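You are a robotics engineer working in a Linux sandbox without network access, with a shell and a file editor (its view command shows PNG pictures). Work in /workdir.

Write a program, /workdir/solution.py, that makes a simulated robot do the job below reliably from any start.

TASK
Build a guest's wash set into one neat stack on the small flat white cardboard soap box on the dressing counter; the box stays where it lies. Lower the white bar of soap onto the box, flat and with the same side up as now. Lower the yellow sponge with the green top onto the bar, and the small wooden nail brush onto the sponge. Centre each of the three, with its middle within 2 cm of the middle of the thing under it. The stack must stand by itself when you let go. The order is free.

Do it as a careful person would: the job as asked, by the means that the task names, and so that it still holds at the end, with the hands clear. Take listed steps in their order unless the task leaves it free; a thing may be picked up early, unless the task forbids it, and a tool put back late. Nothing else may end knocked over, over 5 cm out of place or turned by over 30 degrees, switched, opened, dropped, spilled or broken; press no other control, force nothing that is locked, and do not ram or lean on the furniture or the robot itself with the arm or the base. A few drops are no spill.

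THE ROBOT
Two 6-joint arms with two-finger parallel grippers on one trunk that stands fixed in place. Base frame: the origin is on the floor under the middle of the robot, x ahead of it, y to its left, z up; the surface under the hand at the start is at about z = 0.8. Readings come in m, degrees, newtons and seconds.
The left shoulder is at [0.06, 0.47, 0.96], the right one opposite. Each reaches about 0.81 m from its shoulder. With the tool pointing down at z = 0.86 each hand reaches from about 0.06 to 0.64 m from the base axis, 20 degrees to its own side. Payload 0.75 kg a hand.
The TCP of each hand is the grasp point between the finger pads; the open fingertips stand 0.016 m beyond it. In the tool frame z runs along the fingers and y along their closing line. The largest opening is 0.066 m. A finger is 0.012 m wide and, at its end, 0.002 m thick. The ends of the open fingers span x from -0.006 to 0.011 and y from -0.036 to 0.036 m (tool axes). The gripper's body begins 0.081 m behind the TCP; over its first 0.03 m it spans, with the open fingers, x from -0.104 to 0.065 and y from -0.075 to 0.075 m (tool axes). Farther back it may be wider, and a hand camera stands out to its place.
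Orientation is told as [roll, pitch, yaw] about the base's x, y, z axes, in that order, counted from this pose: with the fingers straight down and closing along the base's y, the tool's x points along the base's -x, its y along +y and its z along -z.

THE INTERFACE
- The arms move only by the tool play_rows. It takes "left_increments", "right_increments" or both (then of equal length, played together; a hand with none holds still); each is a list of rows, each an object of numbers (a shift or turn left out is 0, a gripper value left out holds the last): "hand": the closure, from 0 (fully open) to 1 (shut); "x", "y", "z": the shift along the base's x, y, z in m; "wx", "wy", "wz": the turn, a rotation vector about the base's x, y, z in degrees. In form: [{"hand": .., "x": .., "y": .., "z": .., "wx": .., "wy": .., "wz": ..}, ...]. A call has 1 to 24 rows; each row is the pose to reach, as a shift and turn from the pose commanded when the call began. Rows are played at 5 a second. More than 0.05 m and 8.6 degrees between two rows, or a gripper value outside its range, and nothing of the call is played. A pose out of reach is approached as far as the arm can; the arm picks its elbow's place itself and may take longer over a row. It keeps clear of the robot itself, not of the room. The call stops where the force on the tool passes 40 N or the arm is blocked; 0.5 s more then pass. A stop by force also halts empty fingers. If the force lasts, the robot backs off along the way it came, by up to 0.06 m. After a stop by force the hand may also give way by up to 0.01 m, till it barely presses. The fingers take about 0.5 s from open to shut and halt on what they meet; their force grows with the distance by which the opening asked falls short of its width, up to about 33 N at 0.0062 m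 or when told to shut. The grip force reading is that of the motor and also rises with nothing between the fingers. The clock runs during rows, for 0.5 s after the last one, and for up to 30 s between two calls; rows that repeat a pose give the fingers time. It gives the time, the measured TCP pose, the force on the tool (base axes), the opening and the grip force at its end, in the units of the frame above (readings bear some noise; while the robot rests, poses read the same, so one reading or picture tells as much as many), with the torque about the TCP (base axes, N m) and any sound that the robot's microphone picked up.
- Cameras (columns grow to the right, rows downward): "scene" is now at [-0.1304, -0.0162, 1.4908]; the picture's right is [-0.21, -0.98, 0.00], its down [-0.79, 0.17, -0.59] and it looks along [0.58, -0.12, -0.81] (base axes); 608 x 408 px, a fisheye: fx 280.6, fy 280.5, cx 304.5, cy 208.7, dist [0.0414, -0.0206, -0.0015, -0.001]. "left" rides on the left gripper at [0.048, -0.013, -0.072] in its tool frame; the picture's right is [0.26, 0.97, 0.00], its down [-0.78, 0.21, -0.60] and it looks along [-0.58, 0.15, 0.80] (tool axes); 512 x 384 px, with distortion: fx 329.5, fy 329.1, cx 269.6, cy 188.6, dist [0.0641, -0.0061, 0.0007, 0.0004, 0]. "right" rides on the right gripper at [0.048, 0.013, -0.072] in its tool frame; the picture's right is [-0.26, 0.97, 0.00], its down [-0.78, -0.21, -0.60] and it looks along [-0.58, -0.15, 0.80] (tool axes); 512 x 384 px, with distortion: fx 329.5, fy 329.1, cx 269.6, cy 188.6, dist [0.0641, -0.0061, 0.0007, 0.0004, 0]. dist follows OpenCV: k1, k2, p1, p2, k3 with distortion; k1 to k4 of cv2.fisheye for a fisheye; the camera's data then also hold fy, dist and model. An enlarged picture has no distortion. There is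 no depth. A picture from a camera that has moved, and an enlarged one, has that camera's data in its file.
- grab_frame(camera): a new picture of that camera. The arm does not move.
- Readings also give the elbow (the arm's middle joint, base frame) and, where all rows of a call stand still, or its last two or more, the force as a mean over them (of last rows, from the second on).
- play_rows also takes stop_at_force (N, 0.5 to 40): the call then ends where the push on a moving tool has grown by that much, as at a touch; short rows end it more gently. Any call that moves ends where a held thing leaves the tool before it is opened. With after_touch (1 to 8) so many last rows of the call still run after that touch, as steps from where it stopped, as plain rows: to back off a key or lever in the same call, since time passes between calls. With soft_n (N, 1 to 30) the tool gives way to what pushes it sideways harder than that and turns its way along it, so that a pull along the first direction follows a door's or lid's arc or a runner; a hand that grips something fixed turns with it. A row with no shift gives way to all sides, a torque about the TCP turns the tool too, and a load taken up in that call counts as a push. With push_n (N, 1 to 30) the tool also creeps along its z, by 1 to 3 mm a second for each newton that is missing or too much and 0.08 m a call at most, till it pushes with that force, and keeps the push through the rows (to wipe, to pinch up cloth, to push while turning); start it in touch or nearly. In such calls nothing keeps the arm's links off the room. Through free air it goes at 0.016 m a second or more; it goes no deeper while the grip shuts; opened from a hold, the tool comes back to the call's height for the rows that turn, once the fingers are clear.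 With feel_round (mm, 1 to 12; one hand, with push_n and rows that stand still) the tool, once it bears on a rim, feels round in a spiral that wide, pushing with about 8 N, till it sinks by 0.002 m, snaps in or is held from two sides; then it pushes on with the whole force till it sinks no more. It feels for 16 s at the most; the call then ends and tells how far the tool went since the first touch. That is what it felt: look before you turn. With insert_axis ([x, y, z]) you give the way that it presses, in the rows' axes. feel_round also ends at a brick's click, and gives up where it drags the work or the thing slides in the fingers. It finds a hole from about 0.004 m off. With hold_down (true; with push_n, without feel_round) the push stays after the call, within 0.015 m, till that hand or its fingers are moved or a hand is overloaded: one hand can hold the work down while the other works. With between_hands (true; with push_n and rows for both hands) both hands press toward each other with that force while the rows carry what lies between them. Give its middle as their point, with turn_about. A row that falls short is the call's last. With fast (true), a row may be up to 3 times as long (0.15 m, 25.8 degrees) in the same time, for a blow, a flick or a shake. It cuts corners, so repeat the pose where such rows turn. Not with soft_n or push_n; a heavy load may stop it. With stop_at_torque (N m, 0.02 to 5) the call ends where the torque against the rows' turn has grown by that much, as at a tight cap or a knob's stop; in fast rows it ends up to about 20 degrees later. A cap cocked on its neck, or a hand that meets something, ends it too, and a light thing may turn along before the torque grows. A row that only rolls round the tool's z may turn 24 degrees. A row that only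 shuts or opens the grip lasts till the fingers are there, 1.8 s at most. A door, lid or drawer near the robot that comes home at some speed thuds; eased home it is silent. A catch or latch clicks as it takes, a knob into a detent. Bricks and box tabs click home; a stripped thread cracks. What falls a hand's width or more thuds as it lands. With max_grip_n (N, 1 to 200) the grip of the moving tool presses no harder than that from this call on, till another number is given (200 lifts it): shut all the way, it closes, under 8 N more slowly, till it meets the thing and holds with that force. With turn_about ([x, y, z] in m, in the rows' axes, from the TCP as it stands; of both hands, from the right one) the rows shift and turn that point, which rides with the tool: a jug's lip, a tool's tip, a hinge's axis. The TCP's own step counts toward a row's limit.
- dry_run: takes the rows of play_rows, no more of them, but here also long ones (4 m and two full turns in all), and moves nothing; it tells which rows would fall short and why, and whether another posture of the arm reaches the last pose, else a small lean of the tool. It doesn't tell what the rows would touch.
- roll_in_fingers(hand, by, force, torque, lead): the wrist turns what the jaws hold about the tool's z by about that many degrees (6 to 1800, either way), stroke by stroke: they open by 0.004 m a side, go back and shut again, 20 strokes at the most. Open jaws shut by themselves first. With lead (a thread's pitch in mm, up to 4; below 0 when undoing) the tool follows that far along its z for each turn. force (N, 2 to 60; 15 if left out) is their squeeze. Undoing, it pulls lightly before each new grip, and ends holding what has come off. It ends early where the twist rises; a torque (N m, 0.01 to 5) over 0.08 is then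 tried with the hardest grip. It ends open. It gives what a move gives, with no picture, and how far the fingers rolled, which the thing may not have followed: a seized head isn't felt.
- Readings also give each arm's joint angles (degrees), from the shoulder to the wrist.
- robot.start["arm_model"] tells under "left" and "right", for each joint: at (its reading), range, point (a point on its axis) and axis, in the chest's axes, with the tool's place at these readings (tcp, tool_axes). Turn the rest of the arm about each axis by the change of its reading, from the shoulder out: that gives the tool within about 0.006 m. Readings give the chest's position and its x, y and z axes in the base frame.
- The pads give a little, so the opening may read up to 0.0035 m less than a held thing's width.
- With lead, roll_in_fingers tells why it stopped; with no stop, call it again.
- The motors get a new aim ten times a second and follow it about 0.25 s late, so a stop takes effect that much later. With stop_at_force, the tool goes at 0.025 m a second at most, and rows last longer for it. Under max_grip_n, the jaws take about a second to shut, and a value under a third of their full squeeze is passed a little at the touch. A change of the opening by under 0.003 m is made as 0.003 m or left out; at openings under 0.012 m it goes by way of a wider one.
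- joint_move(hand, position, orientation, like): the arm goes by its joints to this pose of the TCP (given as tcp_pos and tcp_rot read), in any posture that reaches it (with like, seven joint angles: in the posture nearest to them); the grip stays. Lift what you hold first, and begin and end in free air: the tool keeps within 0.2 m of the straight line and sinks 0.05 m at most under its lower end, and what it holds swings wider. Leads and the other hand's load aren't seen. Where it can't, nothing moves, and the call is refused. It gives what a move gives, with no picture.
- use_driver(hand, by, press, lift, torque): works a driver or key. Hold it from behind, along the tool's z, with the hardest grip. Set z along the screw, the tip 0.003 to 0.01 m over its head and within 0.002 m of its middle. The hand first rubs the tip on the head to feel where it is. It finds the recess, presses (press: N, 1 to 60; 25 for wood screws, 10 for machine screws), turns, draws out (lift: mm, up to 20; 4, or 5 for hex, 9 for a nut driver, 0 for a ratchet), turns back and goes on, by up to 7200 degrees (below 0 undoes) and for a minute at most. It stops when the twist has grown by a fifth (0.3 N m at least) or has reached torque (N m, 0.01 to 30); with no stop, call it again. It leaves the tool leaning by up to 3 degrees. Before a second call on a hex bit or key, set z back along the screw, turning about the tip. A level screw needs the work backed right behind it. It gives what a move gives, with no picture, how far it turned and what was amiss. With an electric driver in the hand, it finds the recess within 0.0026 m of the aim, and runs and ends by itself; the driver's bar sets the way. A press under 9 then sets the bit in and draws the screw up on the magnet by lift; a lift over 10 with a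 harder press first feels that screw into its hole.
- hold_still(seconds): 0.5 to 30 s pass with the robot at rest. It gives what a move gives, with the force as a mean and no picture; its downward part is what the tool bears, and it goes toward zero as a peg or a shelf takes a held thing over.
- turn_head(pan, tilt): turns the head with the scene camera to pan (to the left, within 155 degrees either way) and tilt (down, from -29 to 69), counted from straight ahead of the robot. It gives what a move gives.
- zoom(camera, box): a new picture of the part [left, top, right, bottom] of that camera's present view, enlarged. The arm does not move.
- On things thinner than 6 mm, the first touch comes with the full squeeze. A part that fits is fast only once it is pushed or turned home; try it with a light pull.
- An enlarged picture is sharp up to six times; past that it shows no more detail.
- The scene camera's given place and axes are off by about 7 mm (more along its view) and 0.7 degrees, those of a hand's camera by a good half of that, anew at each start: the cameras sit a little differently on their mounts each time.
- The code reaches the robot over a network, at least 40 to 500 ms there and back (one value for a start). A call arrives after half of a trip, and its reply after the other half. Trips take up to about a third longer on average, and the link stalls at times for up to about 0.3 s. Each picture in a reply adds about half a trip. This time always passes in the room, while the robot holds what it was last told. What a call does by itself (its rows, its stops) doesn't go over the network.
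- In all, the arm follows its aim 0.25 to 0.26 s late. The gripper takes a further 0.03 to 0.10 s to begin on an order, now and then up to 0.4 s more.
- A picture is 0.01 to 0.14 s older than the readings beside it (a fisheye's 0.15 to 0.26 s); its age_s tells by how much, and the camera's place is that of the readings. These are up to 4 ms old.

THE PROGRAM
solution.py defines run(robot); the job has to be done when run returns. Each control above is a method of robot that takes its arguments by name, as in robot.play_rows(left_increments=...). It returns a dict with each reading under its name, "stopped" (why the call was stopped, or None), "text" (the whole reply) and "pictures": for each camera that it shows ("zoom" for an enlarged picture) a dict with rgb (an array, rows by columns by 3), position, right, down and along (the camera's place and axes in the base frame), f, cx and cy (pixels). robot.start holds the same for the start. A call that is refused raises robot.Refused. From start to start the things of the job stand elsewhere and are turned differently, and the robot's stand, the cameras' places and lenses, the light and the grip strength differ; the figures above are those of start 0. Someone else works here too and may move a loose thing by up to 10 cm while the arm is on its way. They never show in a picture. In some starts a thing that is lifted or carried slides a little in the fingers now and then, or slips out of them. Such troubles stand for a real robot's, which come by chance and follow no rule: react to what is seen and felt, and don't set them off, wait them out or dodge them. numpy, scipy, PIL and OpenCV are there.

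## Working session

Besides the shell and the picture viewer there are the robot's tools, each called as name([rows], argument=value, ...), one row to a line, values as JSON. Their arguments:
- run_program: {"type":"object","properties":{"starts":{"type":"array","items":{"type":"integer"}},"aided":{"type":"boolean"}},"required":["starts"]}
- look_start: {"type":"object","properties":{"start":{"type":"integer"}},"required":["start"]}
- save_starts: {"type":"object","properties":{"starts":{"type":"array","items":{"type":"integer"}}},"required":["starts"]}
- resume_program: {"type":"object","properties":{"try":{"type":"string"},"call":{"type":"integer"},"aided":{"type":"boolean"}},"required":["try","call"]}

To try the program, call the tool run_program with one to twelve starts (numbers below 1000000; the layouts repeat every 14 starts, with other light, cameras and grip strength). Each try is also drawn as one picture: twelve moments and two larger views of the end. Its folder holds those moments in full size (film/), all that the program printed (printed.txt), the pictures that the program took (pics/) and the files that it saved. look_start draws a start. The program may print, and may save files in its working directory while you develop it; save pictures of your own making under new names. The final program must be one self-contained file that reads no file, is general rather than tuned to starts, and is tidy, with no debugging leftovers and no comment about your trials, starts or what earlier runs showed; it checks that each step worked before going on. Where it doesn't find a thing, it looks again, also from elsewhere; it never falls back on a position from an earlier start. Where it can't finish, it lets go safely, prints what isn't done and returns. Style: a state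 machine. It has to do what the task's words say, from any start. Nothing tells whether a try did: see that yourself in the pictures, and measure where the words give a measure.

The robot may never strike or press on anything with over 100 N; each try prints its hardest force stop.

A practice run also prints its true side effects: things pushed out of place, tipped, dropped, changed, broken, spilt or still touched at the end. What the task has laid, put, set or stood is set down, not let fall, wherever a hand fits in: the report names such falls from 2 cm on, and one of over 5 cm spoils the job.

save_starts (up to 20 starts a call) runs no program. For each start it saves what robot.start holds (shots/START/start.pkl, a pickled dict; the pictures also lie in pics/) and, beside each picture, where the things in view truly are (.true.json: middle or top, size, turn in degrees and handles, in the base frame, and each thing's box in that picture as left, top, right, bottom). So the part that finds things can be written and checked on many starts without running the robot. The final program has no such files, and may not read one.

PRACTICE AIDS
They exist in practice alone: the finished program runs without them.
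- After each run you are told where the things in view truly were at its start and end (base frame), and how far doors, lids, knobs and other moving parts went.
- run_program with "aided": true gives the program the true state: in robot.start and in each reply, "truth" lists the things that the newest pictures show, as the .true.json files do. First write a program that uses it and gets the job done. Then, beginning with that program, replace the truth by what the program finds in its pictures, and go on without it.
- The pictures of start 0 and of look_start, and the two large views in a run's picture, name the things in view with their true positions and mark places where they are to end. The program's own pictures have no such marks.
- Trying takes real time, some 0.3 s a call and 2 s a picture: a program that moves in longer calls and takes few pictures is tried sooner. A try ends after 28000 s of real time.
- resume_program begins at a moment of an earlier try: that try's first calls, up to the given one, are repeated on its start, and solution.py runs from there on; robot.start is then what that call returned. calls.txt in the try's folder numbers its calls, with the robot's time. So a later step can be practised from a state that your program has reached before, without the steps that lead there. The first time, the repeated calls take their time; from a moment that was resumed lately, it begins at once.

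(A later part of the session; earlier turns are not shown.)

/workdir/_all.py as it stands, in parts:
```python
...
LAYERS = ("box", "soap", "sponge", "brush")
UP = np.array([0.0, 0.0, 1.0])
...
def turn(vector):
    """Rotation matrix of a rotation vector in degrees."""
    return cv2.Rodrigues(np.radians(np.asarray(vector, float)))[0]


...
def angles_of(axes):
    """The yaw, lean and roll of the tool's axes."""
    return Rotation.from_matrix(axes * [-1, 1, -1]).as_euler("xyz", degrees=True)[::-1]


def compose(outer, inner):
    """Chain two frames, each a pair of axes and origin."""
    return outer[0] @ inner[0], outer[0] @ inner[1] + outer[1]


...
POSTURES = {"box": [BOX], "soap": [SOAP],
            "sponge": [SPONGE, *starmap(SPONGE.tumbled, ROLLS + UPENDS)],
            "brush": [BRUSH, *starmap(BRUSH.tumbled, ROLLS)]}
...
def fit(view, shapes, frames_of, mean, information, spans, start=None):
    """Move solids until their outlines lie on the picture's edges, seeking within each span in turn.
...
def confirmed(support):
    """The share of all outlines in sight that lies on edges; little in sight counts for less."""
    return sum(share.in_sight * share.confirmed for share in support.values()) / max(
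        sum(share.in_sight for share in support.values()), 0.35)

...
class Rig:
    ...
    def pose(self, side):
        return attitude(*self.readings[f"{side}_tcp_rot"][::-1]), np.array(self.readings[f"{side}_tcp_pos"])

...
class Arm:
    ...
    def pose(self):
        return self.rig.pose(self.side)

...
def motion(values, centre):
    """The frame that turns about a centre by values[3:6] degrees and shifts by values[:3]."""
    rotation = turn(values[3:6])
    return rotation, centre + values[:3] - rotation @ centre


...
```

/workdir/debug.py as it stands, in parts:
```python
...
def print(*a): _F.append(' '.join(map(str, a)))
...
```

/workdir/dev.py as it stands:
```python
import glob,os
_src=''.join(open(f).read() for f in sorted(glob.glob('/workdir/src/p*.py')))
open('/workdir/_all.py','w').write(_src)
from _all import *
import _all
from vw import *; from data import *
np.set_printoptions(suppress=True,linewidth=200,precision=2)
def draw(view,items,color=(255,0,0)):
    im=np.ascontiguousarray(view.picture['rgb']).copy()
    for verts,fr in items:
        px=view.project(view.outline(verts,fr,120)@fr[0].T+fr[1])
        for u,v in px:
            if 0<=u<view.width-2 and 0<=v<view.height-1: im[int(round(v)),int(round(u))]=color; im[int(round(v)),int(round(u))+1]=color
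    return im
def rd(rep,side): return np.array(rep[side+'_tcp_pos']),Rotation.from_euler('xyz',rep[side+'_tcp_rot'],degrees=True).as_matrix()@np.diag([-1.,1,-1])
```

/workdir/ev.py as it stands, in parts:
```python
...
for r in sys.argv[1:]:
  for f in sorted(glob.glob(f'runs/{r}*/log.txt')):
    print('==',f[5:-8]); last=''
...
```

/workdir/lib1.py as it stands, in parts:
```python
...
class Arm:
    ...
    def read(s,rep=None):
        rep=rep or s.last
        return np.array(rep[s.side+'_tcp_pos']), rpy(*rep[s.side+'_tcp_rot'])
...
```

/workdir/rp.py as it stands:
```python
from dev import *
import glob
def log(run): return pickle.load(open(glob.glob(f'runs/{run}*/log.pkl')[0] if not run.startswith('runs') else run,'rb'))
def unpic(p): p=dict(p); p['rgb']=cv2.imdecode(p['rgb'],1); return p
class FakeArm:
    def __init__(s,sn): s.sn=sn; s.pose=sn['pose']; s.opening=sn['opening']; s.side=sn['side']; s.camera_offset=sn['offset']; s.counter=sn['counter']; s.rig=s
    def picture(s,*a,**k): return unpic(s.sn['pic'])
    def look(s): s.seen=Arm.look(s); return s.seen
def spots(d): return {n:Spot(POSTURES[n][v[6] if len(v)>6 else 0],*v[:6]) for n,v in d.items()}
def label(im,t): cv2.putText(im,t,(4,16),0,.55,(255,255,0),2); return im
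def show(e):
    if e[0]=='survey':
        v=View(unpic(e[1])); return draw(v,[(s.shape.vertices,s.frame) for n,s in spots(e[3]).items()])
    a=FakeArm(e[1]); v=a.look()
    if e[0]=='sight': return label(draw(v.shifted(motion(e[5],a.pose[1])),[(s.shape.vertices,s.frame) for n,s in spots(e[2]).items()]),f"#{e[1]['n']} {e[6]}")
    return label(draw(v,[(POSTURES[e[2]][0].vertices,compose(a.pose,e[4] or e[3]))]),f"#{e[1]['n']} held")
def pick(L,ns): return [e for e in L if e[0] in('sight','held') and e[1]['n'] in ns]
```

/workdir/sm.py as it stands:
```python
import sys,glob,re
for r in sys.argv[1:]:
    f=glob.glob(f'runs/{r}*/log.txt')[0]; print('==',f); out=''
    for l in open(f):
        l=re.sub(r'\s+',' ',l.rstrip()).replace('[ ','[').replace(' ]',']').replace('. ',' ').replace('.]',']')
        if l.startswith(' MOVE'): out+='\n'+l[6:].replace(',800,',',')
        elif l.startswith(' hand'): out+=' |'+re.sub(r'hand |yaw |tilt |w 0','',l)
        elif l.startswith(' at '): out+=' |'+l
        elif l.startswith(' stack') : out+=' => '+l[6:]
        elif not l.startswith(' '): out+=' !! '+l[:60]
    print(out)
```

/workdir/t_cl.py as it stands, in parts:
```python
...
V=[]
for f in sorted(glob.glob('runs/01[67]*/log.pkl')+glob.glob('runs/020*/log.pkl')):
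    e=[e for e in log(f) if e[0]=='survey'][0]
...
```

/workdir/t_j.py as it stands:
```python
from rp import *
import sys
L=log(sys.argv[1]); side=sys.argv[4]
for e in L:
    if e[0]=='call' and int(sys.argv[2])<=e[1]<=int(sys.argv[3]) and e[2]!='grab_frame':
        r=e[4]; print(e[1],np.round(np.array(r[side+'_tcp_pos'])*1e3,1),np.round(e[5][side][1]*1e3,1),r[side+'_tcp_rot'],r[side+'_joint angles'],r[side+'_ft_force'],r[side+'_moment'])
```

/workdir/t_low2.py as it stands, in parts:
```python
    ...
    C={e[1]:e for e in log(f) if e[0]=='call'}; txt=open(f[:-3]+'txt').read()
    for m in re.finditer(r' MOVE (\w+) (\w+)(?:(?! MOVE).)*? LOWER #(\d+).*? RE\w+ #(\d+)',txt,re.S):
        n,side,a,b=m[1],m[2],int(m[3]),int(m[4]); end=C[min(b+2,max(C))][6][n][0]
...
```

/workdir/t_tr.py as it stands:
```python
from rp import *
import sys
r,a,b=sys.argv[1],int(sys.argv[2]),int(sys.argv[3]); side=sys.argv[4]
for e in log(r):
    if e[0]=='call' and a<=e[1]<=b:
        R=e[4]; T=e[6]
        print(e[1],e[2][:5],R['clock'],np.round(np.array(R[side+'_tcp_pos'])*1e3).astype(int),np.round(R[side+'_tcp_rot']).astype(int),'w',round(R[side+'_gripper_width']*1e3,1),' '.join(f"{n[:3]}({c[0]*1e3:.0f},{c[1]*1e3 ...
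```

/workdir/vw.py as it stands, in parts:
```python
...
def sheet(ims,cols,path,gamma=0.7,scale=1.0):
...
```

```bash
cd /workdir && python sm.py 024_start41 024_start45 | cut -c1-420 | head -30; grep -n "RELEASE\|LOWER\|CARRY\|GRASP" runs/024_start41/log.txt | sed -n '13,16p';  grep -n "RELEASE\|LOWER\|CARRY\|GRASP" runs/024_start45/log.txt | sed -n '21,24p'
```

```text
== runs/024_start41/log.txt
 => 
soap right 0 28 c5 (505,-49,y0) (355,80,y90) | grasp #39 [0.3 1.4 0.1] 0 1 .0526 | carry #42 [1.4 6 11.2] 0 5 .0523 | at [1.6 1.5 9.9] [-0.1 -0.2 -0] | down #55 [1.3 5 12] 0 2 .0523 => 
soap left 0 20 c2 (347,76,y89) (484,146,834,y96) | grasp #112 [0.4 -0.4 -0.5] 0 1 .0533 | carry #113 [-1.4 -1.5 -0.8] 0 1 .0533 | at [0.6 0.1 2.8] [0.5 -1.5 1.8] | down #129 [-0.7 -1.1 -0.5] 0 2 .053 =>  soap(0,2,32,y1,t0)
sponge left -45 13 c1 (315,253,y-179) (484,145,864,y-84) | grasp #182 [-1.8 0.5 0.2] 3 +3 .036 | carry #185 [4.1 -0.6 2.1] 4 +2 .036 | at [0.3 -0.3 -3.9] [0.9 0.4 3.5] | down #200 [5.2 -0.7 0.4] 3 +1 .036 =>  soap(0,2,32,y1,t0) sponge(1,8,30,y1,t+5)
brush left 0 28 c2 (390,-22,y0) (480,146,896,y-81) | grasp #259 [-0.2 0.5 -0.6] 0 0 .0353 | carry #262 [6.3 -10.4 12.5] 2 4 .0348 | at [-1.9 -4 -1.8] [1.1 -3 2.9] | down #285 [6.3 -10.1 11.7] 1 2 .035 =>  soap(21,-19,32,y1,t0) sponge(21,8,30,y4,t+5)
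brush-p1 left 0 10 c7 (424,17,y60) (497,189,896,y100) !! APPROACH: the brush has moved =>  soap(21,-19,32,y1,t0) sponge(21,8,30,y4,t+5)
brush-p1 left 0 10 c8 (424,17,y60) (497,189,896,y102) !! APPROACH: the brush has moved =>  soap(21,-19,32,y1,t0) sponge(21,8,30,y4,t+5)
brush-SHOVE-p1 left 90 35 c1 (424,17,y59) (355,58,y59) =>  soap(21,-19,32,y1,t0) sponge(21,8,30,y4,t+5)
sponge left -45 13 c5 (488,188,864,y-78) (370,215,y-90) | grasp #444 [-1.5 1.7 10.4] -7 +15 .031 | carry #445 [-3.1 3.5 12.3] -8 +16 .031 | at [-0.5 -0 -4.2] [-0.5 -0 -2.7] | down #461 [3.6 2.5 -4.2] -6 +2 .0278 =>  soap(21,-19,32,y1,t0)
soap left 0 0 c32 (535,181,y101) (484,146,834,y-84) !! APPROACH: the soap has moved =>  soap(21,-19,32,y1,t0)
soap left 0 0 c33 (535,181,y101) (484,146,834,y-84) !! APPROACH: the soap has moved =>  soap(21,-19,32,y1,t0)
soap-SHOVE left 0 20 c27 (535,181,y101) (520,260,y101) !! SHOVE: the box is not where it was =>  soap(21,-19,32,y1,t0)
soap-SHOVE left 0 20 c28 (535,181,y101) (520,260,y101) !! SHOVE: the box is not where it was =>  soap(21,-19,32,y1,t0)
soap-SHOVE left 0 20 c30 (535,181,y101) (520,260,y101) => 
soap left 0 20 c6 (477,242,y76) (483,146,834,y95) | grasp #657 [-0.4 0.3 -0.8] -1 1 .0533 | carry #658 [1.7 1.3 -1.5] 0 1 .0533 | at [-0.1 -1.1 2.8] [0.8 -1.3 2.4] | down #674 [1.6 0.7 -0.3] -2 5 .0526 =>  soap(0,3,32,y0,t0)
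sponge left -45 13 c1 (372,217,y83) (482,146,864,y95) | grasp #727 [-2 1 1.4] 1 +5 .036 | carry #729 [0.2 -1.3 0.5] 3 +6 .036 | at [-0.9 0.2 -3.4] [1.7 1.1 4.7] | down #742 [1.4 -1.6 -2.2] 2 +2 .036 =>  soap(0,3,32,y0,t0) sponge(2,10,30,y-2,t+5)
brush-p1 left 0 20 c5 (363,52,y56) (476,147,896,y-84) | grasp #795 [0.1 0.9 -1] -1 179 .0343 | carry #797 [12.7 -1.7 5.4] 1 173 .0341 | at [-0.7 -0.2 22.4] [0.7 -0.7 2.2] | down #804 [12.8 -1.4 5.6] 2 172 .0341 =>  soap(0,3,32,y0,t0) sponge(-0,10,29,y-2,t+4) brush(-3,-5,35,y-0,t171)
brush-p1 left 0 20 c13 (473,142,896,y-87) (355,-40,y-90) | grasp #843 [-0.3 0 -0.5] 1 169 .036 | carry #844 [3.5 2.2 0.4] 0 175 .0355 | at [0.4 -0.1 0.3] [0.6 -1.3 1.5] | down #864 [3 2 0.3] 0 177 .035 =>  soap(0,3,32,y0,t0) sponge(-0,10,30,y-2,t+5)
sponge left -45 13 c5 (467,145,864,y95) (370,125,y90) | grasp #906 [-2.3 -1.1 4.4] 1 +6 .0362 | carry #907 [-2.8 -1.5 5.4] 1 +3 .0362 | at [0.4 -0.9 -4] [-0.4 -0.2 -2.4] | down #926 [-1.9 -2.6 -6.4] -2 +7 .0365 =>  soap(0,3,32,y0,t0)
sponge left -45 13 c1 (370,125,y88) (482,146,864,y-85) | grasp #982 [-1 1.2 0.2] 2 +3 .0386 | carry #985 [7.4 -9.5 8.3] 3 +6 .0386 | at [0.2 0.1 -2.7] [1.2 1.3 4.3] | down #999 [7.9 -9.6 7.9] 5 +4 .0386 =>  soap(0,3,32,y0,t0) sponge(4,6,31,y2,t+4)
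brush-p1 left 0 20 c5 (349,-45,y90) (481,150,896,y99) | grasp #1054 [-0.8 0.9 -0.1] 1 179 .0348 | carry #1055 [-3.1 -1.4 -1.1] 0 177 .0348 | at [-2.1 1.1 20.3] [1.3 -1.9 3] | down #1062 [-3.3 -1.4 -0.6] 0 176 .0348 =>  soap(0,3,32,y0,t0) sponge(6,7,30,y2,t+3) brush(4,-2,33,y1,t173) !! The stack stands.
== runs/024_start45/log.txt
 => 
soap right 0 28 c8 (494,-98,y4) (325,125,y90) | grasp #38 [0 2.5 0.2] 1 2 .0533 | carry #41 [-11.1 0 4] -1 3 .053 | at [0.2 0.7 8.9] [-0.4 -0.7 -0.7] | down #57 [-12.2 0.2 3.6] 0 1 .053 => 
soap left 0 20 c2 (316,130,y88) (425,131,834,y-76) | grasp #112 [0.1 -0.5 0.6] -1 1 .0542 | carry #114 [-2.5 -0.3 -8.3] 2 10 .0542 | at [-0.1 -0.8 -1.2] [1.3 -1.7 2] | down #135 [-2.1 -2.7 -10.6] 5 7 .0536 =>  soap(1,5,32,y1,t0)
sponge left 45 13 c6 (396,21,y0) (355,275,y90) | grasp #177 [-1.5 -0.3 -1.7] 0 +3 .035 | carry #179 [1.1 0.7 -5.8] 0 +3 .035 | at [-1.2 1.1 -5.1] [-0 2.7 -0.7] | down #193 [1.7 0 -7.1] 1 +1 .035 =>  soap(1,5,32,y1,t0)
sponge left -45 13 c1 (347,274,y-86) (426,131,864,y104) | grasp #245 [-0.9 1.2 0.5] 2 +2 .0366 | carry #248 [3.9 8 -13.3] 3 +1 .0366 | at [-0.4 -0.2 -2] [0.6 0.3 3.3] | down #262 [3.8 6.6 -12.9] 3 +1 .0366 =>  soap(1,5,32,y1,t0) sponge(-2,-0,31,y4,t+0)
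brush right 0 20 c5 (354,-133,y1) (340,-55,y-90) | grasp #298 [0.7 0.5 -0.2] 0 1 .035 | carry #299 [-3.1 6.9 1.6] 0 2 .035 | at [0.6 2.5 2.6] [-0.1 -0.3 -0.8] | down #317 [-3.1 6.2 1.5] 0 1 .035 =>  soap(1,5,32,y1,t0) sponge(-2,-0,31,y4,t+0)
brush left 0 20 c2 (340,-52,y89) (424,132,896,y109) | grasp #372 [-0.1 -0.5 -0.1] 0 1 .035 | carry #373 [0.6 2.2 3.8] -2 1 .035 | at [-1.1 -2.6 0.3] [0.7 -2.5 2.7] | down #392 [1.6 1 3.4] -1 2 .035 =>  soap(1,2,32,y1,t11)
117: GRASP #252 t 339.6
119: CARRY #259 t 349.6
121: LOWER #262 t 360.6
122: RELEASE #285 t 386.6
166: GRASP #365 t 459.2
168: CARRY #372 t 468.0
170: LOWER #373 t 471.8
171: RELEASE #392 t 490.9
```

```bash
cd /workdir && python t_tr.py 024_start41 259 293 left soap sponge brush | cut -c1-150; python t_j.py 024_start41 262 272 left | cut -c1-150
```

```text
259 play_ 349.6 [394 -17 843] [   2   25 -178] w 35.3 soa(476,134,849,y96,t0) spo(468,134,879,y97,t+5) bru(386,-30,835,y0,t0) 
260 play_ 353.9 [368 163 963] [  3  29 -82] w 35.0 soa(476,134,849,y96,t0) spo(468,134,879,y97,t+5) bru(368,154,951,y96,t4) 
261 play_ 358.4 [382 125 964] [ 6 28 53] w 34.8 soa(476,134,849,y96,t0) spo(468,134,879,y97,t+5) bru(380,122,944,y-127,t5) 
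262 play_ 360.6 [475 138 961] [ 5 26 98] w 34.8 soa(476,134,849,y96,t0) spo(468,134,879,y97,t+5) bru(472,135,944,y-83,t4) 
263 play_ 361.9 [478 138 952] [ 4 27 97] w 34.8 soa(476,134,849,y96,t0) spo(468,134,879,y97,t+5) bru(475,135,935,y-83,t4) 
264 play_ 363.0 [478 138 950] [ 4 27 97] w 34.8 soa(476,134,849,y96,t0) spo(468,134,879,y97,t+5) bru(476,135,934,y-82,t5) 
265 play_ 364.1 [478 138 950] [ 4 27 97] w 34.8 soa(476,134,849,y96,t0) spo(468,134,879,y97,t+5) bru(476,135,933,y-82,t4) 
266 play_ 365.2 [478 138 950] [ 4 27 97] w 34.8 soa(476,134,849,y96,t0) spo(468,134,879,y97,t+5) bru(475,135,933,y-82,t4) 
267 play_ 366.3 [478 138 946] [ 4 27 98] w 34.8 soa(476,134,849,y96,t0) spo(468,134,879,y97,t+5) bru(475,135,929,y-82,t4) 
268 play_ 367.4 [478 138 946] [ 4 27 98] w 34.8 soa(476,134,849,y96,t0) spo(468,134,879,y97,t+5) bru(475,135,929,y-82,t4) 
269 play_ 368.5 [478 138 945] [ 4 27 98] w 34.8 soa(476,134,849,y96,t0) spo(468,134,879,y97,t+5) bru(475,135,928,y-82,t4) 
270 play_ 369.8 [478 138 940] [ 5 26 98] w 34.8 soa(476,134,849,y96,t0) spo(468,134,879,y97,t+5) bru(475,135,923,y-82,t4) 
271 play_ 370.9 [478 138 938] [ 4 27 98] w 34.8 soa(476,134,849,y96,t0) spo(468,134,879,y97,t+5) bru(475,135,921,y-83,t4) 
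272 play_ 372.0 [478 138 937] [ 4 26 98] w 34.8 soa(476,134,849,y96,t0) spo(468,134,879,y97,t+5) bru(475,135,920,y-83,t4) 
273 play_ 373.1 [478 138 936] [ 5 26 98] w 34.8 soa(476,134,849,y96,t0) spo(468,134,879,y97,t+5) bru(475,134,919,y-82,t4) 
274 play_ 374.2 [478 137 935] [ 5 26 98] w 34.8 soa(476,134,849,y96,t0) spo(468,134,879,y97,t+5) bru(475,134,918,y-82,t4) 
275 play_ 375.3 [478 138 930] [ 5 26 98] w 34.8 soa(476,134,849,y96,t0) spo(469,136,880,y-84,t+1) bru(475,135,913,y-82,t4) 
276 play_ 376.4 [478 138 930] [ 5 26 98] w 34.8 soa(476,134,849,y96,t0) spo(469,136,880,y95,t+1) bru(475,135,913,y-82,t4) 
277 play_ 377.5 [479 137 930] [ 5 26 98] w 34.8 soa(477,134,849,y96,t1) spo(470,137,880,y-84,t+1) bru(476,134,913,y-82,t4) 
278 play_ 378.6 [479 137 929] [ 5 26 98] w 34.8 soa(477,135,849,y96,t1) spo(470,138,879,y-84,t+1) bru(476,134,912,y-82,t4) 
279 play_ 379.8 [478 136 928] [ 5 26 98] w 34.8 soa(477,135,849,y96,t2) spo(469,139,878,y-85,t+2) bru(475,133,911,y-82,t4) 
280 play_ 380.9 [478 136 928] [ 5 26 98] w 34.8 soa(477,135,849,y96,t2) spo(469,141,878,y-85,t+1) bru(475,134,911,y-82,t3) 
281 play_ 382.0 [478 137 926] [ 5 26 98] w 34.8 soa(477,135,849,y96,t3) spo(469,144,877,y-85,t+1) bru(475,134,909,y-82,t3) 
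282 play_ 383.1 [478 137 926] [ 5 25 98] w 34.8 soa(477,135,849,y96,t3) spo(469,147,877,y-85,t+1) bru(475,134,909,y-82,t3) 
283 play_ 384.2 [478 136 925] [ 5 25 98] w 34.8 soa(478,135,849,y96,t7) spo(472,150,876,y-86,t+2) bru(475,133,908,y-82,t3) 
284 play_ 385.3 [478 136 924] [ 5 25 98] w 34.8 soa(479,135,849,y96,t11) spo(478,157,875,y94,t+3) bru(474,133,908,y-82,t3) 
285 play_ 386.6 [476 134 923] [ 5 25 98] w 35.0 soa(484,143,849,y96,t11) spo(484,167,875,y94,t+1) bru(473,131,906,y-83,t2) 
286 play_ 389.1 [478 140 911] [ 6 24 98] w 48.0 soa(495,157,849,y96,t1) spo(488,176,879,y98,t+1) bru(422,7,817,y59,t180) 
287 play_ 390.4 [478 140 911] [ 6 24 98] w 48.0 soa(495,157,849,y96,t1) spo(488,176,879,y98,t+1) bru(422,7,817,y59,t180) 
288 play_ 391.7 [478 140 911] [ 6 24 98] w 48.0 soa(495,157,849,y96,t1) spo(488,176,880,y-81,t+0) bru(422,7,817,y59,t180) 
289 play_ 393.0 [477 141 912] [ 6 24 98] w 48.0 soa(495,157,849,y96,t0) spo(487,177,879,y98,t+1) bru(422,7,817,y59,t180) 
290 play_ 394.3 [478 140 918] [ 6 24 98] w 48.0 soa(495,157,849,y96,t0) spo(485,177,879,y-80,t+5) bru(422,7,817,y59,t180) 
291 play_ 395.6 [479 141 926] [ 5 25 98] w 48.0 soa(495,157,849,y96,t0) spo(485,177,879,y-80,t+5) bru(422,7,817,y59,t180) 
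292 play_ 397.1 [478 140 939] [ 4 26 97] w 48.0 soa(495,157,849,y96,t0) spo(485,177,879,y-80,t+5) bru(422,7,817,y59,t180) 
293 play_ 398.4 [477 140 952] [ 3 27 97] w 48.0 soa(495,157,849,y96,t0) spo(485,177,879,y-80,t+5) bru(422,7,817,y59,t180) 
262 [474.9 138.4 961.3] [383.4 125.1 985.6] [5.2, 26.4, 97.6] [29.8, 27.5, 0.0, 73.9, 26.0, 68.4, 118.6] [1.1, 0.1, -5.8] [0.05, 0.41, -0.2]
263 [477.9 138.2 951.6] [478.2 137.8 985.6] [3.7, 27.1, 97.2] [29.8, 27.4, 0.0, 76.0, 26.4, 65.0, 117.2] [9.5, -5.9, 4.2] [0.3, 0.36, -0.19]
264 [478.3 138.2 950.5] [478.2 137.8 964.4] [3.5, 27.2, 97.3] [29.8, 27.4, 0.0, 76.3, 26.4, 64.5, 117.1] [7.1, -4.5, 4.4] [0.28, 0.35, -0.24]
265 [478.2 138.3 950.2] [478.6 137.4 959.4] [3.6, 27.2, 97.3] [29.8, 27.5, 0.0, 76.3, 26.4, 64.5, 117.1] [-2.9, 0.8, 3.0] [0.02, 0.09, -0.04]
266 [477.9 138.5 949.8] [478.6 137.  955.5] [3.6, 27.1, 97.3] [29.8, 27.5, 0.0, 76.3, 26.4, 64.5, 117.1] [-1.5, 1.7, 4.9] [0.15, 0.33, -0.15]
267 [478.  138.1 946. ] [478.6 136.5 953.7] [4.0, 26.9, 97.5] [29.8, 27.9, 0.0, 76.3, 26.5, 64.5, 117.1] [-10.4, 5.1, -0.2] [-0.04, -0.34, 0.11]
268 [477.7 138.2 945.7] [478.6 136.5 951.7] [4.1, 27.0, 97.6] [29.8, 28.0, 0.0, 76.3, 26.6, 64.5, 117.1] [-3.8, 1.3, 3.3] [0.21, 0.15, -0.1]
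269 [477.9 137.8 944.7] [478.8 136.3 949.9] [4.1, 27.0, 97.5] [29.8, 28.0, 0.0, 76.3, 26.6, 64.4, 117.0] [1.9, -0.1, 6.1] [0.29, 0.32, -0.18]
270 [478.3 138.4 939.9] [478.8 136.3 947.9] [4.6, 26.5, 98.3] [29.8, 28.5, 0.0, 76.4, 26.4, 64.3, 117.6] [-3.5, 2.6, 1.1] [0.0, 0.0, -0.02]
271 [478.  138.  937.9] [479.1 136.3 945.9] [4.5, 26.6, 97.6] [29.8, 28.8, 0.0, 76.4, 26.6, 64.2, 116.8] [1.5, -0.6, 4.6] [0.25, 0.3, -0.17]
272 [478.  137.8 936.8] [479.  135.7 944.2] [4.5, 26.5, 97.5] [29.8, 28.9, 0.0, 76.4, 26.6, 64.2, 116.7] [-10.5, 6.6, 0.4] [-0.06, 0.0, 0.01]
```

```bash
cd /workdir && python t_tr.py 024_start45 373 402 left soap sponge brush | cut -c1-150; sed -n '146,153p' runs/024_start45/log.txt | cut -c1-220
```

```text
373 play_ 471.8 [431 134 968] [ -4  13 101] w 35.0 soa(438,138,849,y-75,t0) spo(437,140,880,y109,t+0) bru(429,137,958,y-73,t1) 
374 play_ 473.2 [430 135 948] [ -4  14 101] w 35.0 soa(438,138,849,y-75,t0) spo(437,140,880,y109,t+0) bru(430,139,938,y-72,t1) 
375 play_ 474.3 [430 135 946] [ -4  14 101] w 35.0 soa(438,138,849,y-75,t0) spo(437,140,880,y109,t+0) bru(430,139,936,y-72,t2) 
376 play_ 475.3 [431 135 947] [ -4  14 101] w 35.0 soa(438,138,849,y-75,t0) spo(437,140,880,y109,t+0) bru(430,139,936,y-72,t2) 
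377 play_ 476.3 [431 135 940] [ -4  13 101] w 35.0 soa(438,138,849,y-75,t0) spo(437,140,880,y109,t+0) bru(430,139,929,y-72,t1) 
378 play_ 477.2 [431 134 939] [ -4  14 101] w 35.0 soa(438,138,849,y-75,t0) spo(437,140,880,y109,t+0) bru(431,138,928,y-72,t1) 
379 play_ 478.2 [431 135 935] [ -4  13 101] w 35.0 soa(438,138,849,y-75,t0) spo(437,140,880,y109,t+0) bru(431,138,925,y-72,t1) 
380 play_ 479.2 [431 135 933] [ -4  13 102] w 35.0 soa(438,138,849,y-75,t0) spo(437,140,880,y109,t+0) bru(430,139,923,y-72,t1) 
381 play_ 480.1 [431 135 932] [ -4  13 101] w 35.0 soa(438,138,849,y-75,t0) spo(437,140,880,y109,t+0) bru(431,138,922,y-72,t1) 
382 play_ 481.1 [431 134 932] [ -4  13 101] w 35.0 soa(438,138,849,y-75,t0) spo(437,140,880,y109,t+0) bru(431,138,921,y-72,t1) 
383 play_ 482.1 [431 135 927] [ -3  13 102] w 35.0 soa(438,138,849,y-75,t0) spo(437,140,880,y109,t+0) bru(430,138,917,y-72,t1) 
384 play_ 483.1 [431 135 927] [ -3  13 102] w 35.0 soa(438,138,849,y-75,t0) spo(437,140,880,y109,t+0) bru(430,138,916,y-72,t1) 
385 play_ 484.0 [430 135 923] [ -3  12 101] w 35.0 soa(438,138,849,y-75,t0) spo(437,140,880,y109,t+0) bru(430,139,913,y-72,t2) 
386 play_ 485.1 [430 135 923] [ -3  12 102] w 35.0 soa(438,138,849,y-75,t0) spo(437,140,880,y109,t+0) bru(430,139,913,y-72,t1) 
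387 play_ 486.0 [430 135 922] [ -3  12 102] w 35.0 soa(438,138,849,y-75,t1) spo(437,140,879,y109,t+0) bru(430,139,911,y-72,t2) 
388 play_ 487.0 [431 135 921] [ -3  12 102] w 35.0 soa(438,138,849,y-75,t0) spo(438,140,878,y-71,t+0) bru(430,138,911,y-72,t2) 
389 play_ 488.0 [430 134 921] [ -3  12 102] w 35.0 soa(438,138,849,y-75,t0) spo(439,140,878,y109,t+0) bru(430,137,911,y-72,t2) 
390 play_ 488.9 [429 132 920] [ -3  12 102] w 35.0 soa(438,138,849,y-75,t0) spo(440,141,877,y-71,t+1) bru(429,136,910,y-72,t2) 
391 play_ 489.9 [430 132 920] [ -3  12 102] w 35.0 soa(438,138,849,y-75,t0) spo(444,144,877,y-70,t+0) bru(430,135,910,y-72,t2) 
392 play_ 490.9 [430 132 920] [ -2  12 102] w 35.0 soa(438,138,849,y-75,t0) spo(448,147,876,y-69,t+1) bru(429,135,910,y-72,t2) 
393 play_ 493.0 [432 135 918] [ -3  12 101] w 47.7 soa(438,138,849,y-75,t0) spo(450,149,879,y111,t+1) bru(427,132,913,y-71,t0) 
394 play_ 494.2 [431 135 918] [ -3  12 101] w 47.7 soa(438,138,849,y-75,t0) spo(450,149,879,y110,t+1) bru(427,131,913,y-71,t1) 
395 play_ 495.4 [432 134 918] [ -3  12 101] w 47.7 soa(438,138,849,y-75,t0) spo(450,149,878,y111,t+2) bru(428,131,913,y-70,t1) 
396 play_ 496.5 [431 135 919] [ -3  12 101] w 47.7 soa(438,138,849,y-75,t0) spo(450,149,879,y110,t+0) bru(428,131,913,y-70,t1) 
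397 play_ 497.7 [433 133 929] [ -4  13 101] w 47.7 soa(438,138,849,y-75,t0) spo(450,149,879,y111,t+1) bru(429,131,913,y-69,t3) 
398 play_ 498.8 [432 134 935] [ -4  13 101] w 47.7 soa(438,138,849,y-75,t0) spo(450,149,879,y110,t+0) bru(428,130,913,y-69,t1) 
399 play_ 500.0 [432 134 950] [ -5  15 101] w 47.7 soa(438,138,849,y-75,t0) spo(449,148,880,y111,t+0) bru(424,129,912,y-69,t5) 
400 play_ 501.2 [431 135 959] [ -5  15 101] w 47.7 soa(435,137,849,y-75,t11) spo(388,102,833,y117,t+16) bru(325,81,818,y-50,t90) 
401 play_ 505.2 [ 302  423 1035] [  1  -1 129] w 47.7 soa(435,137,849,y-75,t11) spo(388,102,833,y115,t+16) bru(325,81,818,y-50,t90) 
402 turn_ 506.2 [ 302  424 1035] [  1  -1 129] w 47.7 soa(435,137,849,y-75,t11) spo(388,102,833,y115,t+16) bru(325,81,818,y-50,t90) 
   stack soap(1,5,32,y1,t0) sponge(-2,-0,31,y4,t+0)
 PLAN #329 t 417.4
 MOVE brush left 0 20 c2 (340,-52,800,y89) (424,132,896,y109)
 AIM #329 t 417.4
   #331 sponge [1.0, 1.0] t [-7.7 -3.2 10.1] w [-4.7  3.9  6.1] z 986
   #333 sponge [1.0] t [-7.2 -3.   9. ] w [-5.   4.3  6.3] z 975
   #335 sponge [1.0] t [-5.1 -2.4  7.9] w [-5.1  4.6  6.6] z 949
   #337 sponge [1.0] t [-5.6 -2.8  7.1] w [-5.1  4.6  6.8] z 941
```

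```bash
cd /workdir && cat > t_gap.py <<'E'
from rp import *
import sys,glob,re
name=sys.argv[1]
for r in sys.argv[2:]:
  for f in sorted(glob.glob(f'runs/{r}*/log.txt')):
    L=None; txt=open(f).read().split(' MOVE ')
    for blk in txt[1:]:
        head=blk.split('\n')[0]
        zt={'brush':',896,','sponge':',864,','soap':',834,'}[name]
        if not head.startswith(name) or zt not in head.split(') (')[-1] or ' RELEASE' not in blk: continue
        L=L or {e[1]:e for e in log(f.replace('.txt','.pkl')) if e[0]=='call'}
        a=int(re.findall(r' LOWER #(\d+)',blk)[-1]); b=int(re.findall(r' RELEASE #(\d+)',blk)[-1]); side=head.split()[1]
        at=[float(x) for x in re.findall(r'   at \[(.*?)\]',blk)[-1].split()]
        zs=[(L[n][4][side+'_tcp_pos'][2]*1e3,L[n][6][name][0][2]*1e3) for n in range(a+1,b+1)]
        goal=zs[-1][0]-at[2]; rest={'brush':913,'sponge':880,'soap':849}[name]
        free=[t-h for h,t in zs if t>rest+3][-3:] or [zs[-1][1]-zs[-1][0]]
        lo=LAYERS[LAYERS.index(name)-1]
        mv=np.linalg.norm((L[b][6][lo][0]-L[a][6][lo][0])[:2])*1e3
        d=(L[a+4][6][name][0]-L[a][6][lo][0])[:2]*1e3
        print(f[5:-8],head.split(' (')[0],'gap at goal %.1f'%(np.mean(free)+goal-rest),'at',at[2],'final %.1f'%(zs[-1][1]-rest),'tilt',L[b-3][6][name][2],L[a][6][lo][2],'moved %.0f'%mv)
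E
python t_gap.py brush 016 017 020 024
```

```text
016_start28 brush left 0 28 gap at goal -0.5 at -2.0 final -3.0 tilt 4 +0 moved 0
016_start29 brush left 0 20 gap at goal -0.8 at -1.5 final -2.0 tilt 3 +5 moved 2
016_start30 brush left 0 20 gap at goal -2.1 at -1.4 final -3.0 tilt 2 +5 moved 0
016_start31 brush left 0 20 gap at goal -1.7 at -0.5 final -2.0 tilt 3 +9 moved 2
017_start32 brush left 0 35 gap at goal -5.2 at 2.4 final -3.0 tilt 3 +5 moved 2
017_start34 brush left 0 28 gap at goal -17.5 at 15.5 final -2.0 tilt 4 +6 moved 9
017_start35 brush left 0 28 gap at goal -3.2 at -0.9 final -3.0 tilt 2 +5 moved 6
017_start36 brush left 0 28 gap at goal -3.7 at 0.9 final -3.0 tilt 5 +0 moved 2
017_start37 brush left 0 20 gap at goal -1.8 at -4.3 final -2.0 tilt 3 +1 moved 1
017_start38 brush left 0 20 gap at goal -1.1 at -1.6 final -3.0 tilt 3 +0 moved 2
017_start39 brush left 0 20 gap at goal -3.8 at 0.8 final -3.0 tilt 3 +4 moved 2
020_start35 brush left 0 28 gap at goal -2.4 at -1.7 final -4.0 tilt 5 +0 moved 6
024_start40 brush left 0 35 c5 gap at goal -2.3 at 18.7 final 16.0 tilt 4 +1 moved 0
024_start41 brush left 0 28 c2 gap at goal -5.3 at -1.8 final -7.0 tilt 3 +5 moved 37
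024_start41 brush-p1 left 0 20 c5 gap at goal -11.8 at 22.4 final 10.0 tilt 173 +5 moved 0
024_start41 brush-p1 left 0 20 c5 gap at goal -2.4 at 20.3 final 18.0 tilt 177 +4 moved 0
024_start42 brush left 0 20 c2 gap at goal -1.4 at -1.2 final -3.0 tilt 3 +0 moved 1
024_start43 brush left 0 20 c2 gap at goal -2.6 at -1.5 final -4.0 tilt 4 +5 moved 1
024_start44 brush left 0 20 c2 gap at goal -1.0 at -1.5 final -2.0 tilt 3 +0 moved 2
024_start45 brush left 0 20 c2 gap at goal -3.8 at 0.3 final -3.0 tilt 2 +0 moved 13
024_start45 brush-p3 left 0 10 c5 gap at goal -4.8 at -2.5 final -7.0 tilt 92 +5 moved 1
024_start46 brush left 0 28 c7 gap at goal -2.6 at 23.0 final 21.0 tilt 1 +5 moved 0
024_start47 brush left 0 20 c2 gap at goal -11.0 at 8.0 final -3.0 tilt 4 +3 moved 2
```

```bash
cd /workdir && python t_gap.py soap 017 020 024 | cut -d' ' -f1,5-; python t_gap.py sponge 017 020 024| cut -d' ' -f1,5-; python t_j.py 024_start46 272 286 left | cut -c1-135; grep -n "LOWER\|RELEASE" runs/024_start46/log.txt | tail -2
```

```text
017_start32 28 gap at goal -4.2 at 3.3 final 0.0 tilt 1 0 moved 0
017_start33 28 gap at goal -2.7 at 2.3 final 0.0 tilt 3 0 moved 0
017_start34 20 gap at goal -4.6 at 4.6 final 0.0 tilt 9 0 moved 0
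017_start35 28 gap at goal -4.7 at 4.0 final 0.0 tilt 1 0 moved 0
017_start36 20 gap at goal -3.8 at 2.3 final 0.0 tilt 0 0 moved 0
017_start37 28 gap at goal -13.3 at 11.1 final 0.0 tilt 6 0 moved 0
017_start38 20 gap at goal -3.0 at 2.3 final 0.0 tilt 8 0 moved 0
017_start39 28 gap at goal -7.9 at 7.8 final 0.0 tilt 7 0 moved 0
020_start28 10 gap at goal -2.7 at 2.9 final 0.0 tilt 11 0 moved 0
020_start35 28 gap at goal -4.6 at 3.7 final 0.0 tilt 3 0 moved 0
020_start37 28 gap at goal -3.9 at 21.9 final 18.0 tilt 15 0 moved 0
024_start40 20 c2 gap at goal -3.0 at 2.5 final 0.0 tilt 1 0 moved 0
024_start41 20 c2 gap at goal -3.2 at 2.8 final 0.0 tilt 2 0 moved 0
024_start41 20 c6 gap at goal -2.8 at 2.8 final 0.0 tilt 5 0 moved 0
024_start42 28 c3 gap at goal -3.3 at 2.9 final 0.0 tilt 3 0 moved 0
024_start43 28 c3 gap at goal -3.5 at 3.8 final 0.0 tilt 2 0 moved 0
024_start44 28 c2 gap at goal -3.9 at 4.0 final 0.0 tilt 4 0 moved 0
024_start45 20 c2 gap at goal -1.6 at -1.2 final 0.0 tilt 4 0 moved 0
024_start46 35 c11 gap at goal -4.9 at 3.9 final 0.0 tilt 0 0 moved 0
024_start47 28 c2 gap at goal -2.0 at 2.0 final 0.0 tilt 2 0 moved 0
017_start32 12 gap at goal 2.3 at -2.5 final 1.0 tilt +4 0 moved 0
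017_start34 12 gap at goal 5.0 at -1.3 final 3.0 tilt +2 11 moved 0
017_start35 12 gap at goal 1.3 at -2.2 final 0.0 tilt +2 0 moved 0
017_start36 19 gap at goal 2.8 at -1.7 final 1.0 tilt +1 0 moved 0
017_start37 12 gap at goal 3.3 at -1.2 final 2.0 tilt +1 0 moved 0
017_start38 12 gap at goal 3.1 at -1.1 final 2.0 tilt +4 0 moved 0
017_start39 12 gap at goal -3.8 at -2.2 final 0.0 tilt +5 0 moved 0
020_start35 18 gap at goal 2.3 at -2.2 final 1.0 tilt +2 0 moved 0
024_start40 13 c1 gap at goal 1.9 at -1.5 final 2.0 tilt +8 0 moved 0
024_start41 13 c1 gap at goal 2.1 at -3.9 final 0.0 tilt +2 0 moved 0
024_start41 13 c1 gap at goal 0.9 at -3.4 final 1.0 tilt +4 0 moved 0
024_start41 13 c1 gap at goal 3.0 at -2.7 final 1.0 tilt +5 0 moved 0
024_start42 13 c1 gap at goal -59.5 at -4.5 final -64.0 tilt +4 0 moved 0
024_start42 13 c1 gap at goal 3.7 at -1.3 final 3.0 tilt +4 0 moved 0
024_start43 13 c1 gap at goal 1.4 at -3.2 final 1.0 tilt +3 11 moved 0
024_start44 13 c1 gap at goal 1.3 at -1.8 final 1.0 tilt +2 0 moved 0
024_start45 13 c1 gap at goal 2.3 at -2.0 final 1.0 tilt +1 0 moved 0
024_start45 13 c1 gap at goal -6.0 at -1.1 final 0.0 tilt +9 11 moved 0
024_start46 13 c1 gap at goal 2.5 at -1.2 final 2.0 tilt +6 0 moved 0
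024_start47 13 c1 gap at goal 4.0 at -1.1 final 3.0 tilt +2 0 moved 0
272 [433.7   7.4 825.9] [438.2   2.  853. ] [1.7, 25.6, -179.8] [57.9, 47.6, 0.0, 64.4, -25.4, 55.0, -110.0] [6.0, -10.2, -7.7] [0.13, 
273 [432.9   6.7 833.3] [438.5   0.6 860.8] [1.9, 25.5, 179.9] [57.9, 46.8, 0.0, 64.4, -24.9, 55.5, -110.9] [7.0, -10.4, -8.3] [-0.34, 
274 [432.9   7.9 840.3] [437.3   1.2 867.7] [1.9, 25.6, -179.9] [57.9, 46.1, 0.0, 64.4, -24.9, 56.2, -110.9] [7.3, -10.3, -8.1] [-0.3, 
275 [505.3 126.8 953.9] [437.    2.6 875. ] [3.4, 25.7, 158.6] [39.2, 25.8, 0.0, 77.8, -5.6, 50.9, -160.4] [14.5, -13.3, -1.7] [0.11, 0
276 [504.8 129.2 939.3] [508.  129.4 982.6] [3.8, 26.5, 158.7] [38.9, 25.8, 0.0, 81.0, -5.6, 46.8, -160.4] [11.0, -8.4, 1.0] [0.25, 0.4
277 [507.6 130.  940.4] [508.  129.4 958.4] [3.4, 27.2, 158.9] [38.9, 25.8, 0.0, 81.0, -6.6, 46.3, -159.7] [4.4, -4.8, 0.5] [0.22, 0.38
278 [508.  130.1 940.7] [511.2 129.6 959.9] [3.3, 27.4, 158.8] [38.9, 25.7, 0.0, 81.1, -6.7, 46.2, -159.6] [3.8, -2.5, -0.7] [0.22, 0.3
279 [508.8 129.3 941.1] [511.6 128.9 958.3] [3.5, 27.7, 158.9] [38.9, 25.7, 0.0, 81.1, -6.8, 45.8, -159.6] [4.3, -3.3, 1.7] [0.22, 0.39
280 [508.9 128.9 941.3] [511.6 128.9 956.3] [3.6, 27.8, 158.9] [38.9, 25.7, 0.0, 81.1, -6.7, 45.7, -159.6] [-5.7, 3.1, -1.7] [-0.17, -0
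281 [509.  128.9 941.3] [511.6 128.9 954.3] [3.6, 27.8, 158.9] [38.9, 25.7, 0.0, 81.1, -6.7, 45.7, -159.7] [-2.3, 1.4, 0.5] [0.15, 0.15
282 [509.3 129.3 941.4] [511.6 128.9 952.2] [3.4, 27.9, 158.7] [38.9, 25.7, 0.0, 81.0, -6.8, 45.7, -159.7] [-0.8, -0.1, -1.6] [-0.03, 0
283 [509.5 129.  941.7] [511.6 128.9 957.3] [3.4, 27.9, 158.6] [38.9, 25.7, 0.0, 81.0, -6.8, 45.7, -159.9] [-0.6, 0.8, -1.6] [-0.08, 0.
284 [509.7 128.6 942. ] [511.6 128.9 957.3] [3.5, 28.0, 158.7] [38.9, 25.7, 0.0, 81.0, -6.7, 45.6, -159.9] [9.3, -7.9, -1.8] [0.3, 0.29
285 [509.3 129.9 946.1] [511.6 128.9 965.3] [3.4, 28.2, 158.7] [38.9, 25.3, 0.0, 81.0, -6.9, 45.9, -159.8] [13.7, -9.9, -2.1] [0.15, 0.
286 [508.9 129.7 951.7] [511.3 129.4 973.1] [3.6, 28.4, 158.9] [38.9, 24.8, 0.0, 80.7, -6.7, 46.4, -159.8] [5.5, -4.6, -5.0] [0.2, 0.05
125: LOWER #275 t 376.1
126: RELEASE #282 t 384.4
```

```bash
cd /workdir && cat > t_seat4.py <<'E'
from rp import *
import sys,glob
name=sys.argv[1]; sh=POSTURES[name][0]
def refit(view,pose,held,spans=(40,24,14,8,5,3)):
    fo=lambda v:{name:compose(pose,compose(motion(v,np.zeros(3)),held))}
    v,_,s=fit(view,{name:sh},fo,np.zeros(6),np.diag(np.power([0.008,0.001,0.008,2,6,2],-2.0)),spans)
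    return v,confirmed(s),fo(v)[name]
ims=[]
for f in sorted(glob.glob('runs/01[67]*/log.pkl')):
    L=log(f.split('/')[1]); out=[]
    for e in L:
        if e[0]=='pic' and e[3] is not None and e[2]==name:
            ar=FakeArm(e[1]); v=ar.look(); held=e[3]
            val,c,fr=refit(v,ar.pose,held); d=(fr[1]-compose(ar.pose,held)[1])
            out.append(f"{'>' if e[4]=='carry' else '|'}{np.round(d@turn(UP*angles_of(ar.pose[0])[0])*1e3).astype(int)} a{val[4]:.0f} c{c:.1f}")
            if e[4]=='carry' and e[1]['pose'][1][2]>(0.92 if name=='brush' else .86): ims.append(label(draw(v,[(sh.vertices,fr)]),f[5:-8]))
    print(f[5:-8],re.sub(' +',' ',' '.join(out)) if (re:=__import__('re')) else '')
sheet(ims[:12],4,'v/a.png',gamma=0.8,scale=0.6)
E
python t_seat4.py brush
```

```text
016_start28 |[0 0 0] a-1 c0.9 |[0 0 1] a2 c0.9 >[-1 0 1] a2 c1.0
016_start29 |[0 0 0] a-0 c1.0 >[-2 -1 -4] a2 c1.0 |[0 0 0] a0 c1.0 >[0 0 1] a1 c1.0
016_start30 |[ 0 -1 0] a-0 c1.0 >[ 0 0 -2] a1 c1.0 |[0 0 1] a1 c1.0 >[-1 0 1] a1 c1.0
016_start31 |[0 0 0] a0 c1.0 >[-2 -4 0] a-0 c1.0 |[ 0 -1 0] a0 c1.0 >[ 1 -1 0] a0 c1.0
017_start32 |[ 2 -3 1] a0 c0.8 >[-2 -1 -5] a3 c1.0 |[ 0 -2 0] a-1 c0.8 >[-2 -1 -1] a4 c1.0
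017_start33 
017_start34 |[ 1 0 -15] a-0 c1.0 >[ 2 -1 -16] a-1 c1.0
017_start35 |[ 1 -1 0] a-1 c1.0 >[ 1 -1 0] a-1 c0.9
017_start36 |[ 0 -1 0] a1 c0.9 >[3 0 0] a1 c1.0 |[0 2 1] a-0 c0.9 >[-1 1 -1] a1 c0.9
017_start37 |[ 1 -1 0] a-0 c1.0 >[ 1 -1 0] a-1 c1.0
017_start38 |[ 0 -1 0] a0 c1.0 >[0 0 0] a-0 c1.0 |[0 1 0] a1 c1.0 >[-1 0 1] a1 c1.0
017_start39 |[0 0 0] a-2 c0.9 >[-1 0 -5] a2 c0.9 |[ 0 -1 0] a1 c1.0 >[0 0 0] a2 c1.0
```

View /workdir/v/a.png

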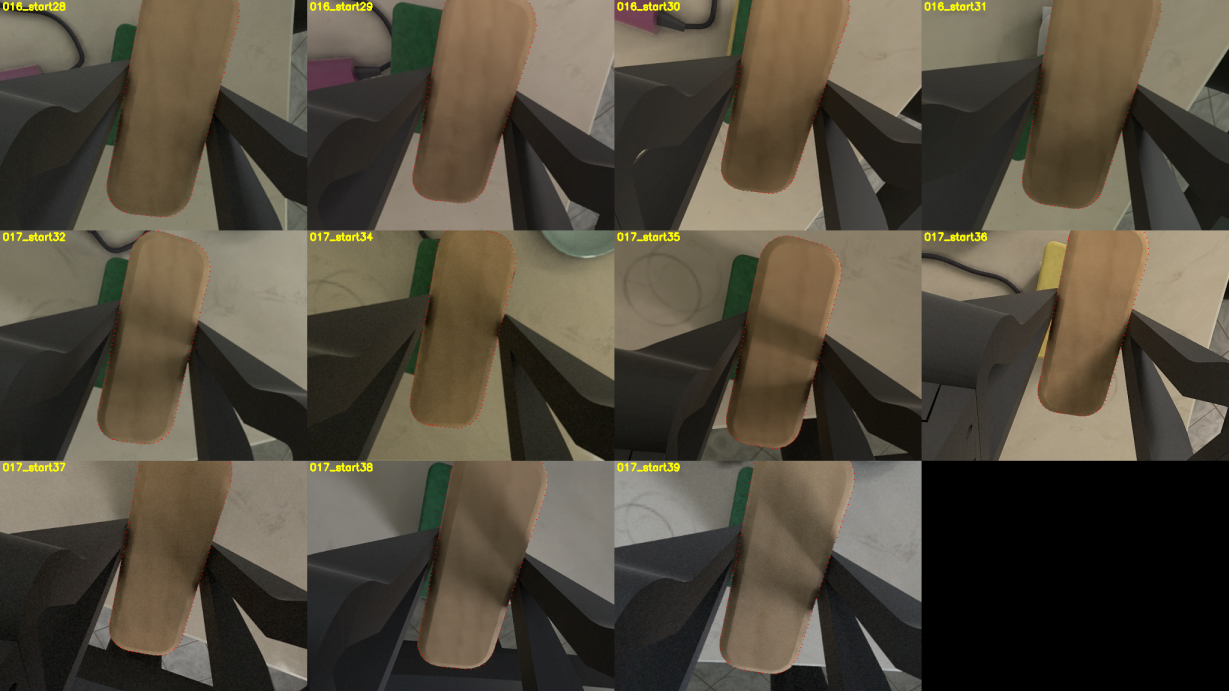

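```bash
cd /workdir && python t_seat4.py soap; python t_gap.py soap 016 | cut -d' ' -f1,5-
```

```text
016_start28 |[0 0 1] a1 c0.8 >[ 0 -1 1] a0 c0.8
016_start29 |[ 0 0 -1] a-2 c0.8 >[ 0 1 -1] a1 c0.7
016_start30 |[ 1 0 -1] a-4 c0.6 >[ 0 1 -1] a-4 c0.7 |[ 3 0 -4] a1 c0.7 >[ 1 0 -2] a5 c0.7
016_start31 |[ 1 -2 -1] a3 c0.6 >[ 2 0 -3] a4 c0.7 |[ 1 -1 -2] a-4 c0.8 >[ 0 1 -2] a-5 c0.7
017_start32 |[ 1 -1 -1] a-3 c0.7 >[ 1 -1 0] a-2 c0.7
017_start33 |[ 1 -1 -2] a-3 c0.6 >[ 1 0 -2] a-3 c0.5 |[ 0 -1 0] a-2 c0.6 >[ 0 -1 0] a-2 c0.6
017_start34 |[ 3 0 -4] a1 c0.8 |[ 2 -1 -4] a1 c0.8 >[ 0 -1 -2] a2 c0.8 |[ 1 0 -2] a-5 c0.7 >[ 1 0 -2] a-5 c0.7
017_start35 |[ 1 -1 -1] a-1 c0.8 >[ 1 -1 -1] a-1 c0.7
017_start36 |[ 1 3 -1] a-2 c0.7 >[ 5 1 -13] a-2 c0.9 |[ 1 1 -1] a-5 c0.7 >[0 0 0] a-2 c0.8
017_start37 |[ 0 0 -1] a-3 c0.7 >[-1 1 -1] a-2 c0.7 |[ 1 -1 -2] a2 c0.7 >[ 0 -1 -11] a1 c0.8
017_start38 |[ 1 -2 -1] a-2 c0.6 >[-1 0 -1] a0 c0.7 |[ 1 -1 -3] a-5 c0.8 >[ 1 -2 -2] a-5 c0.8 |[ 1 0 -1] a-4 c0.8 >[ 0 0 -1] a-5 c0.7
017_start39 |[0 1 0] a2 c0.6 >[ 1 -1 -5] a0 c0.7
016_start28 28 gap at goal -2.3 at 2.2 final 0.0 tilt 5 0 moved 0
016_start29 28 gap at goal -3.7 at 3.2 final 0.0 tilt 1 0 moved 0
016_start30 28 gap at goal -3.5 at 3.3 final 0.0 tilt 1 0 moved 0
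016_start31 10 gap at goal -2.8 at 2.5 final 0.0 tilt 1 0 moved 0
```

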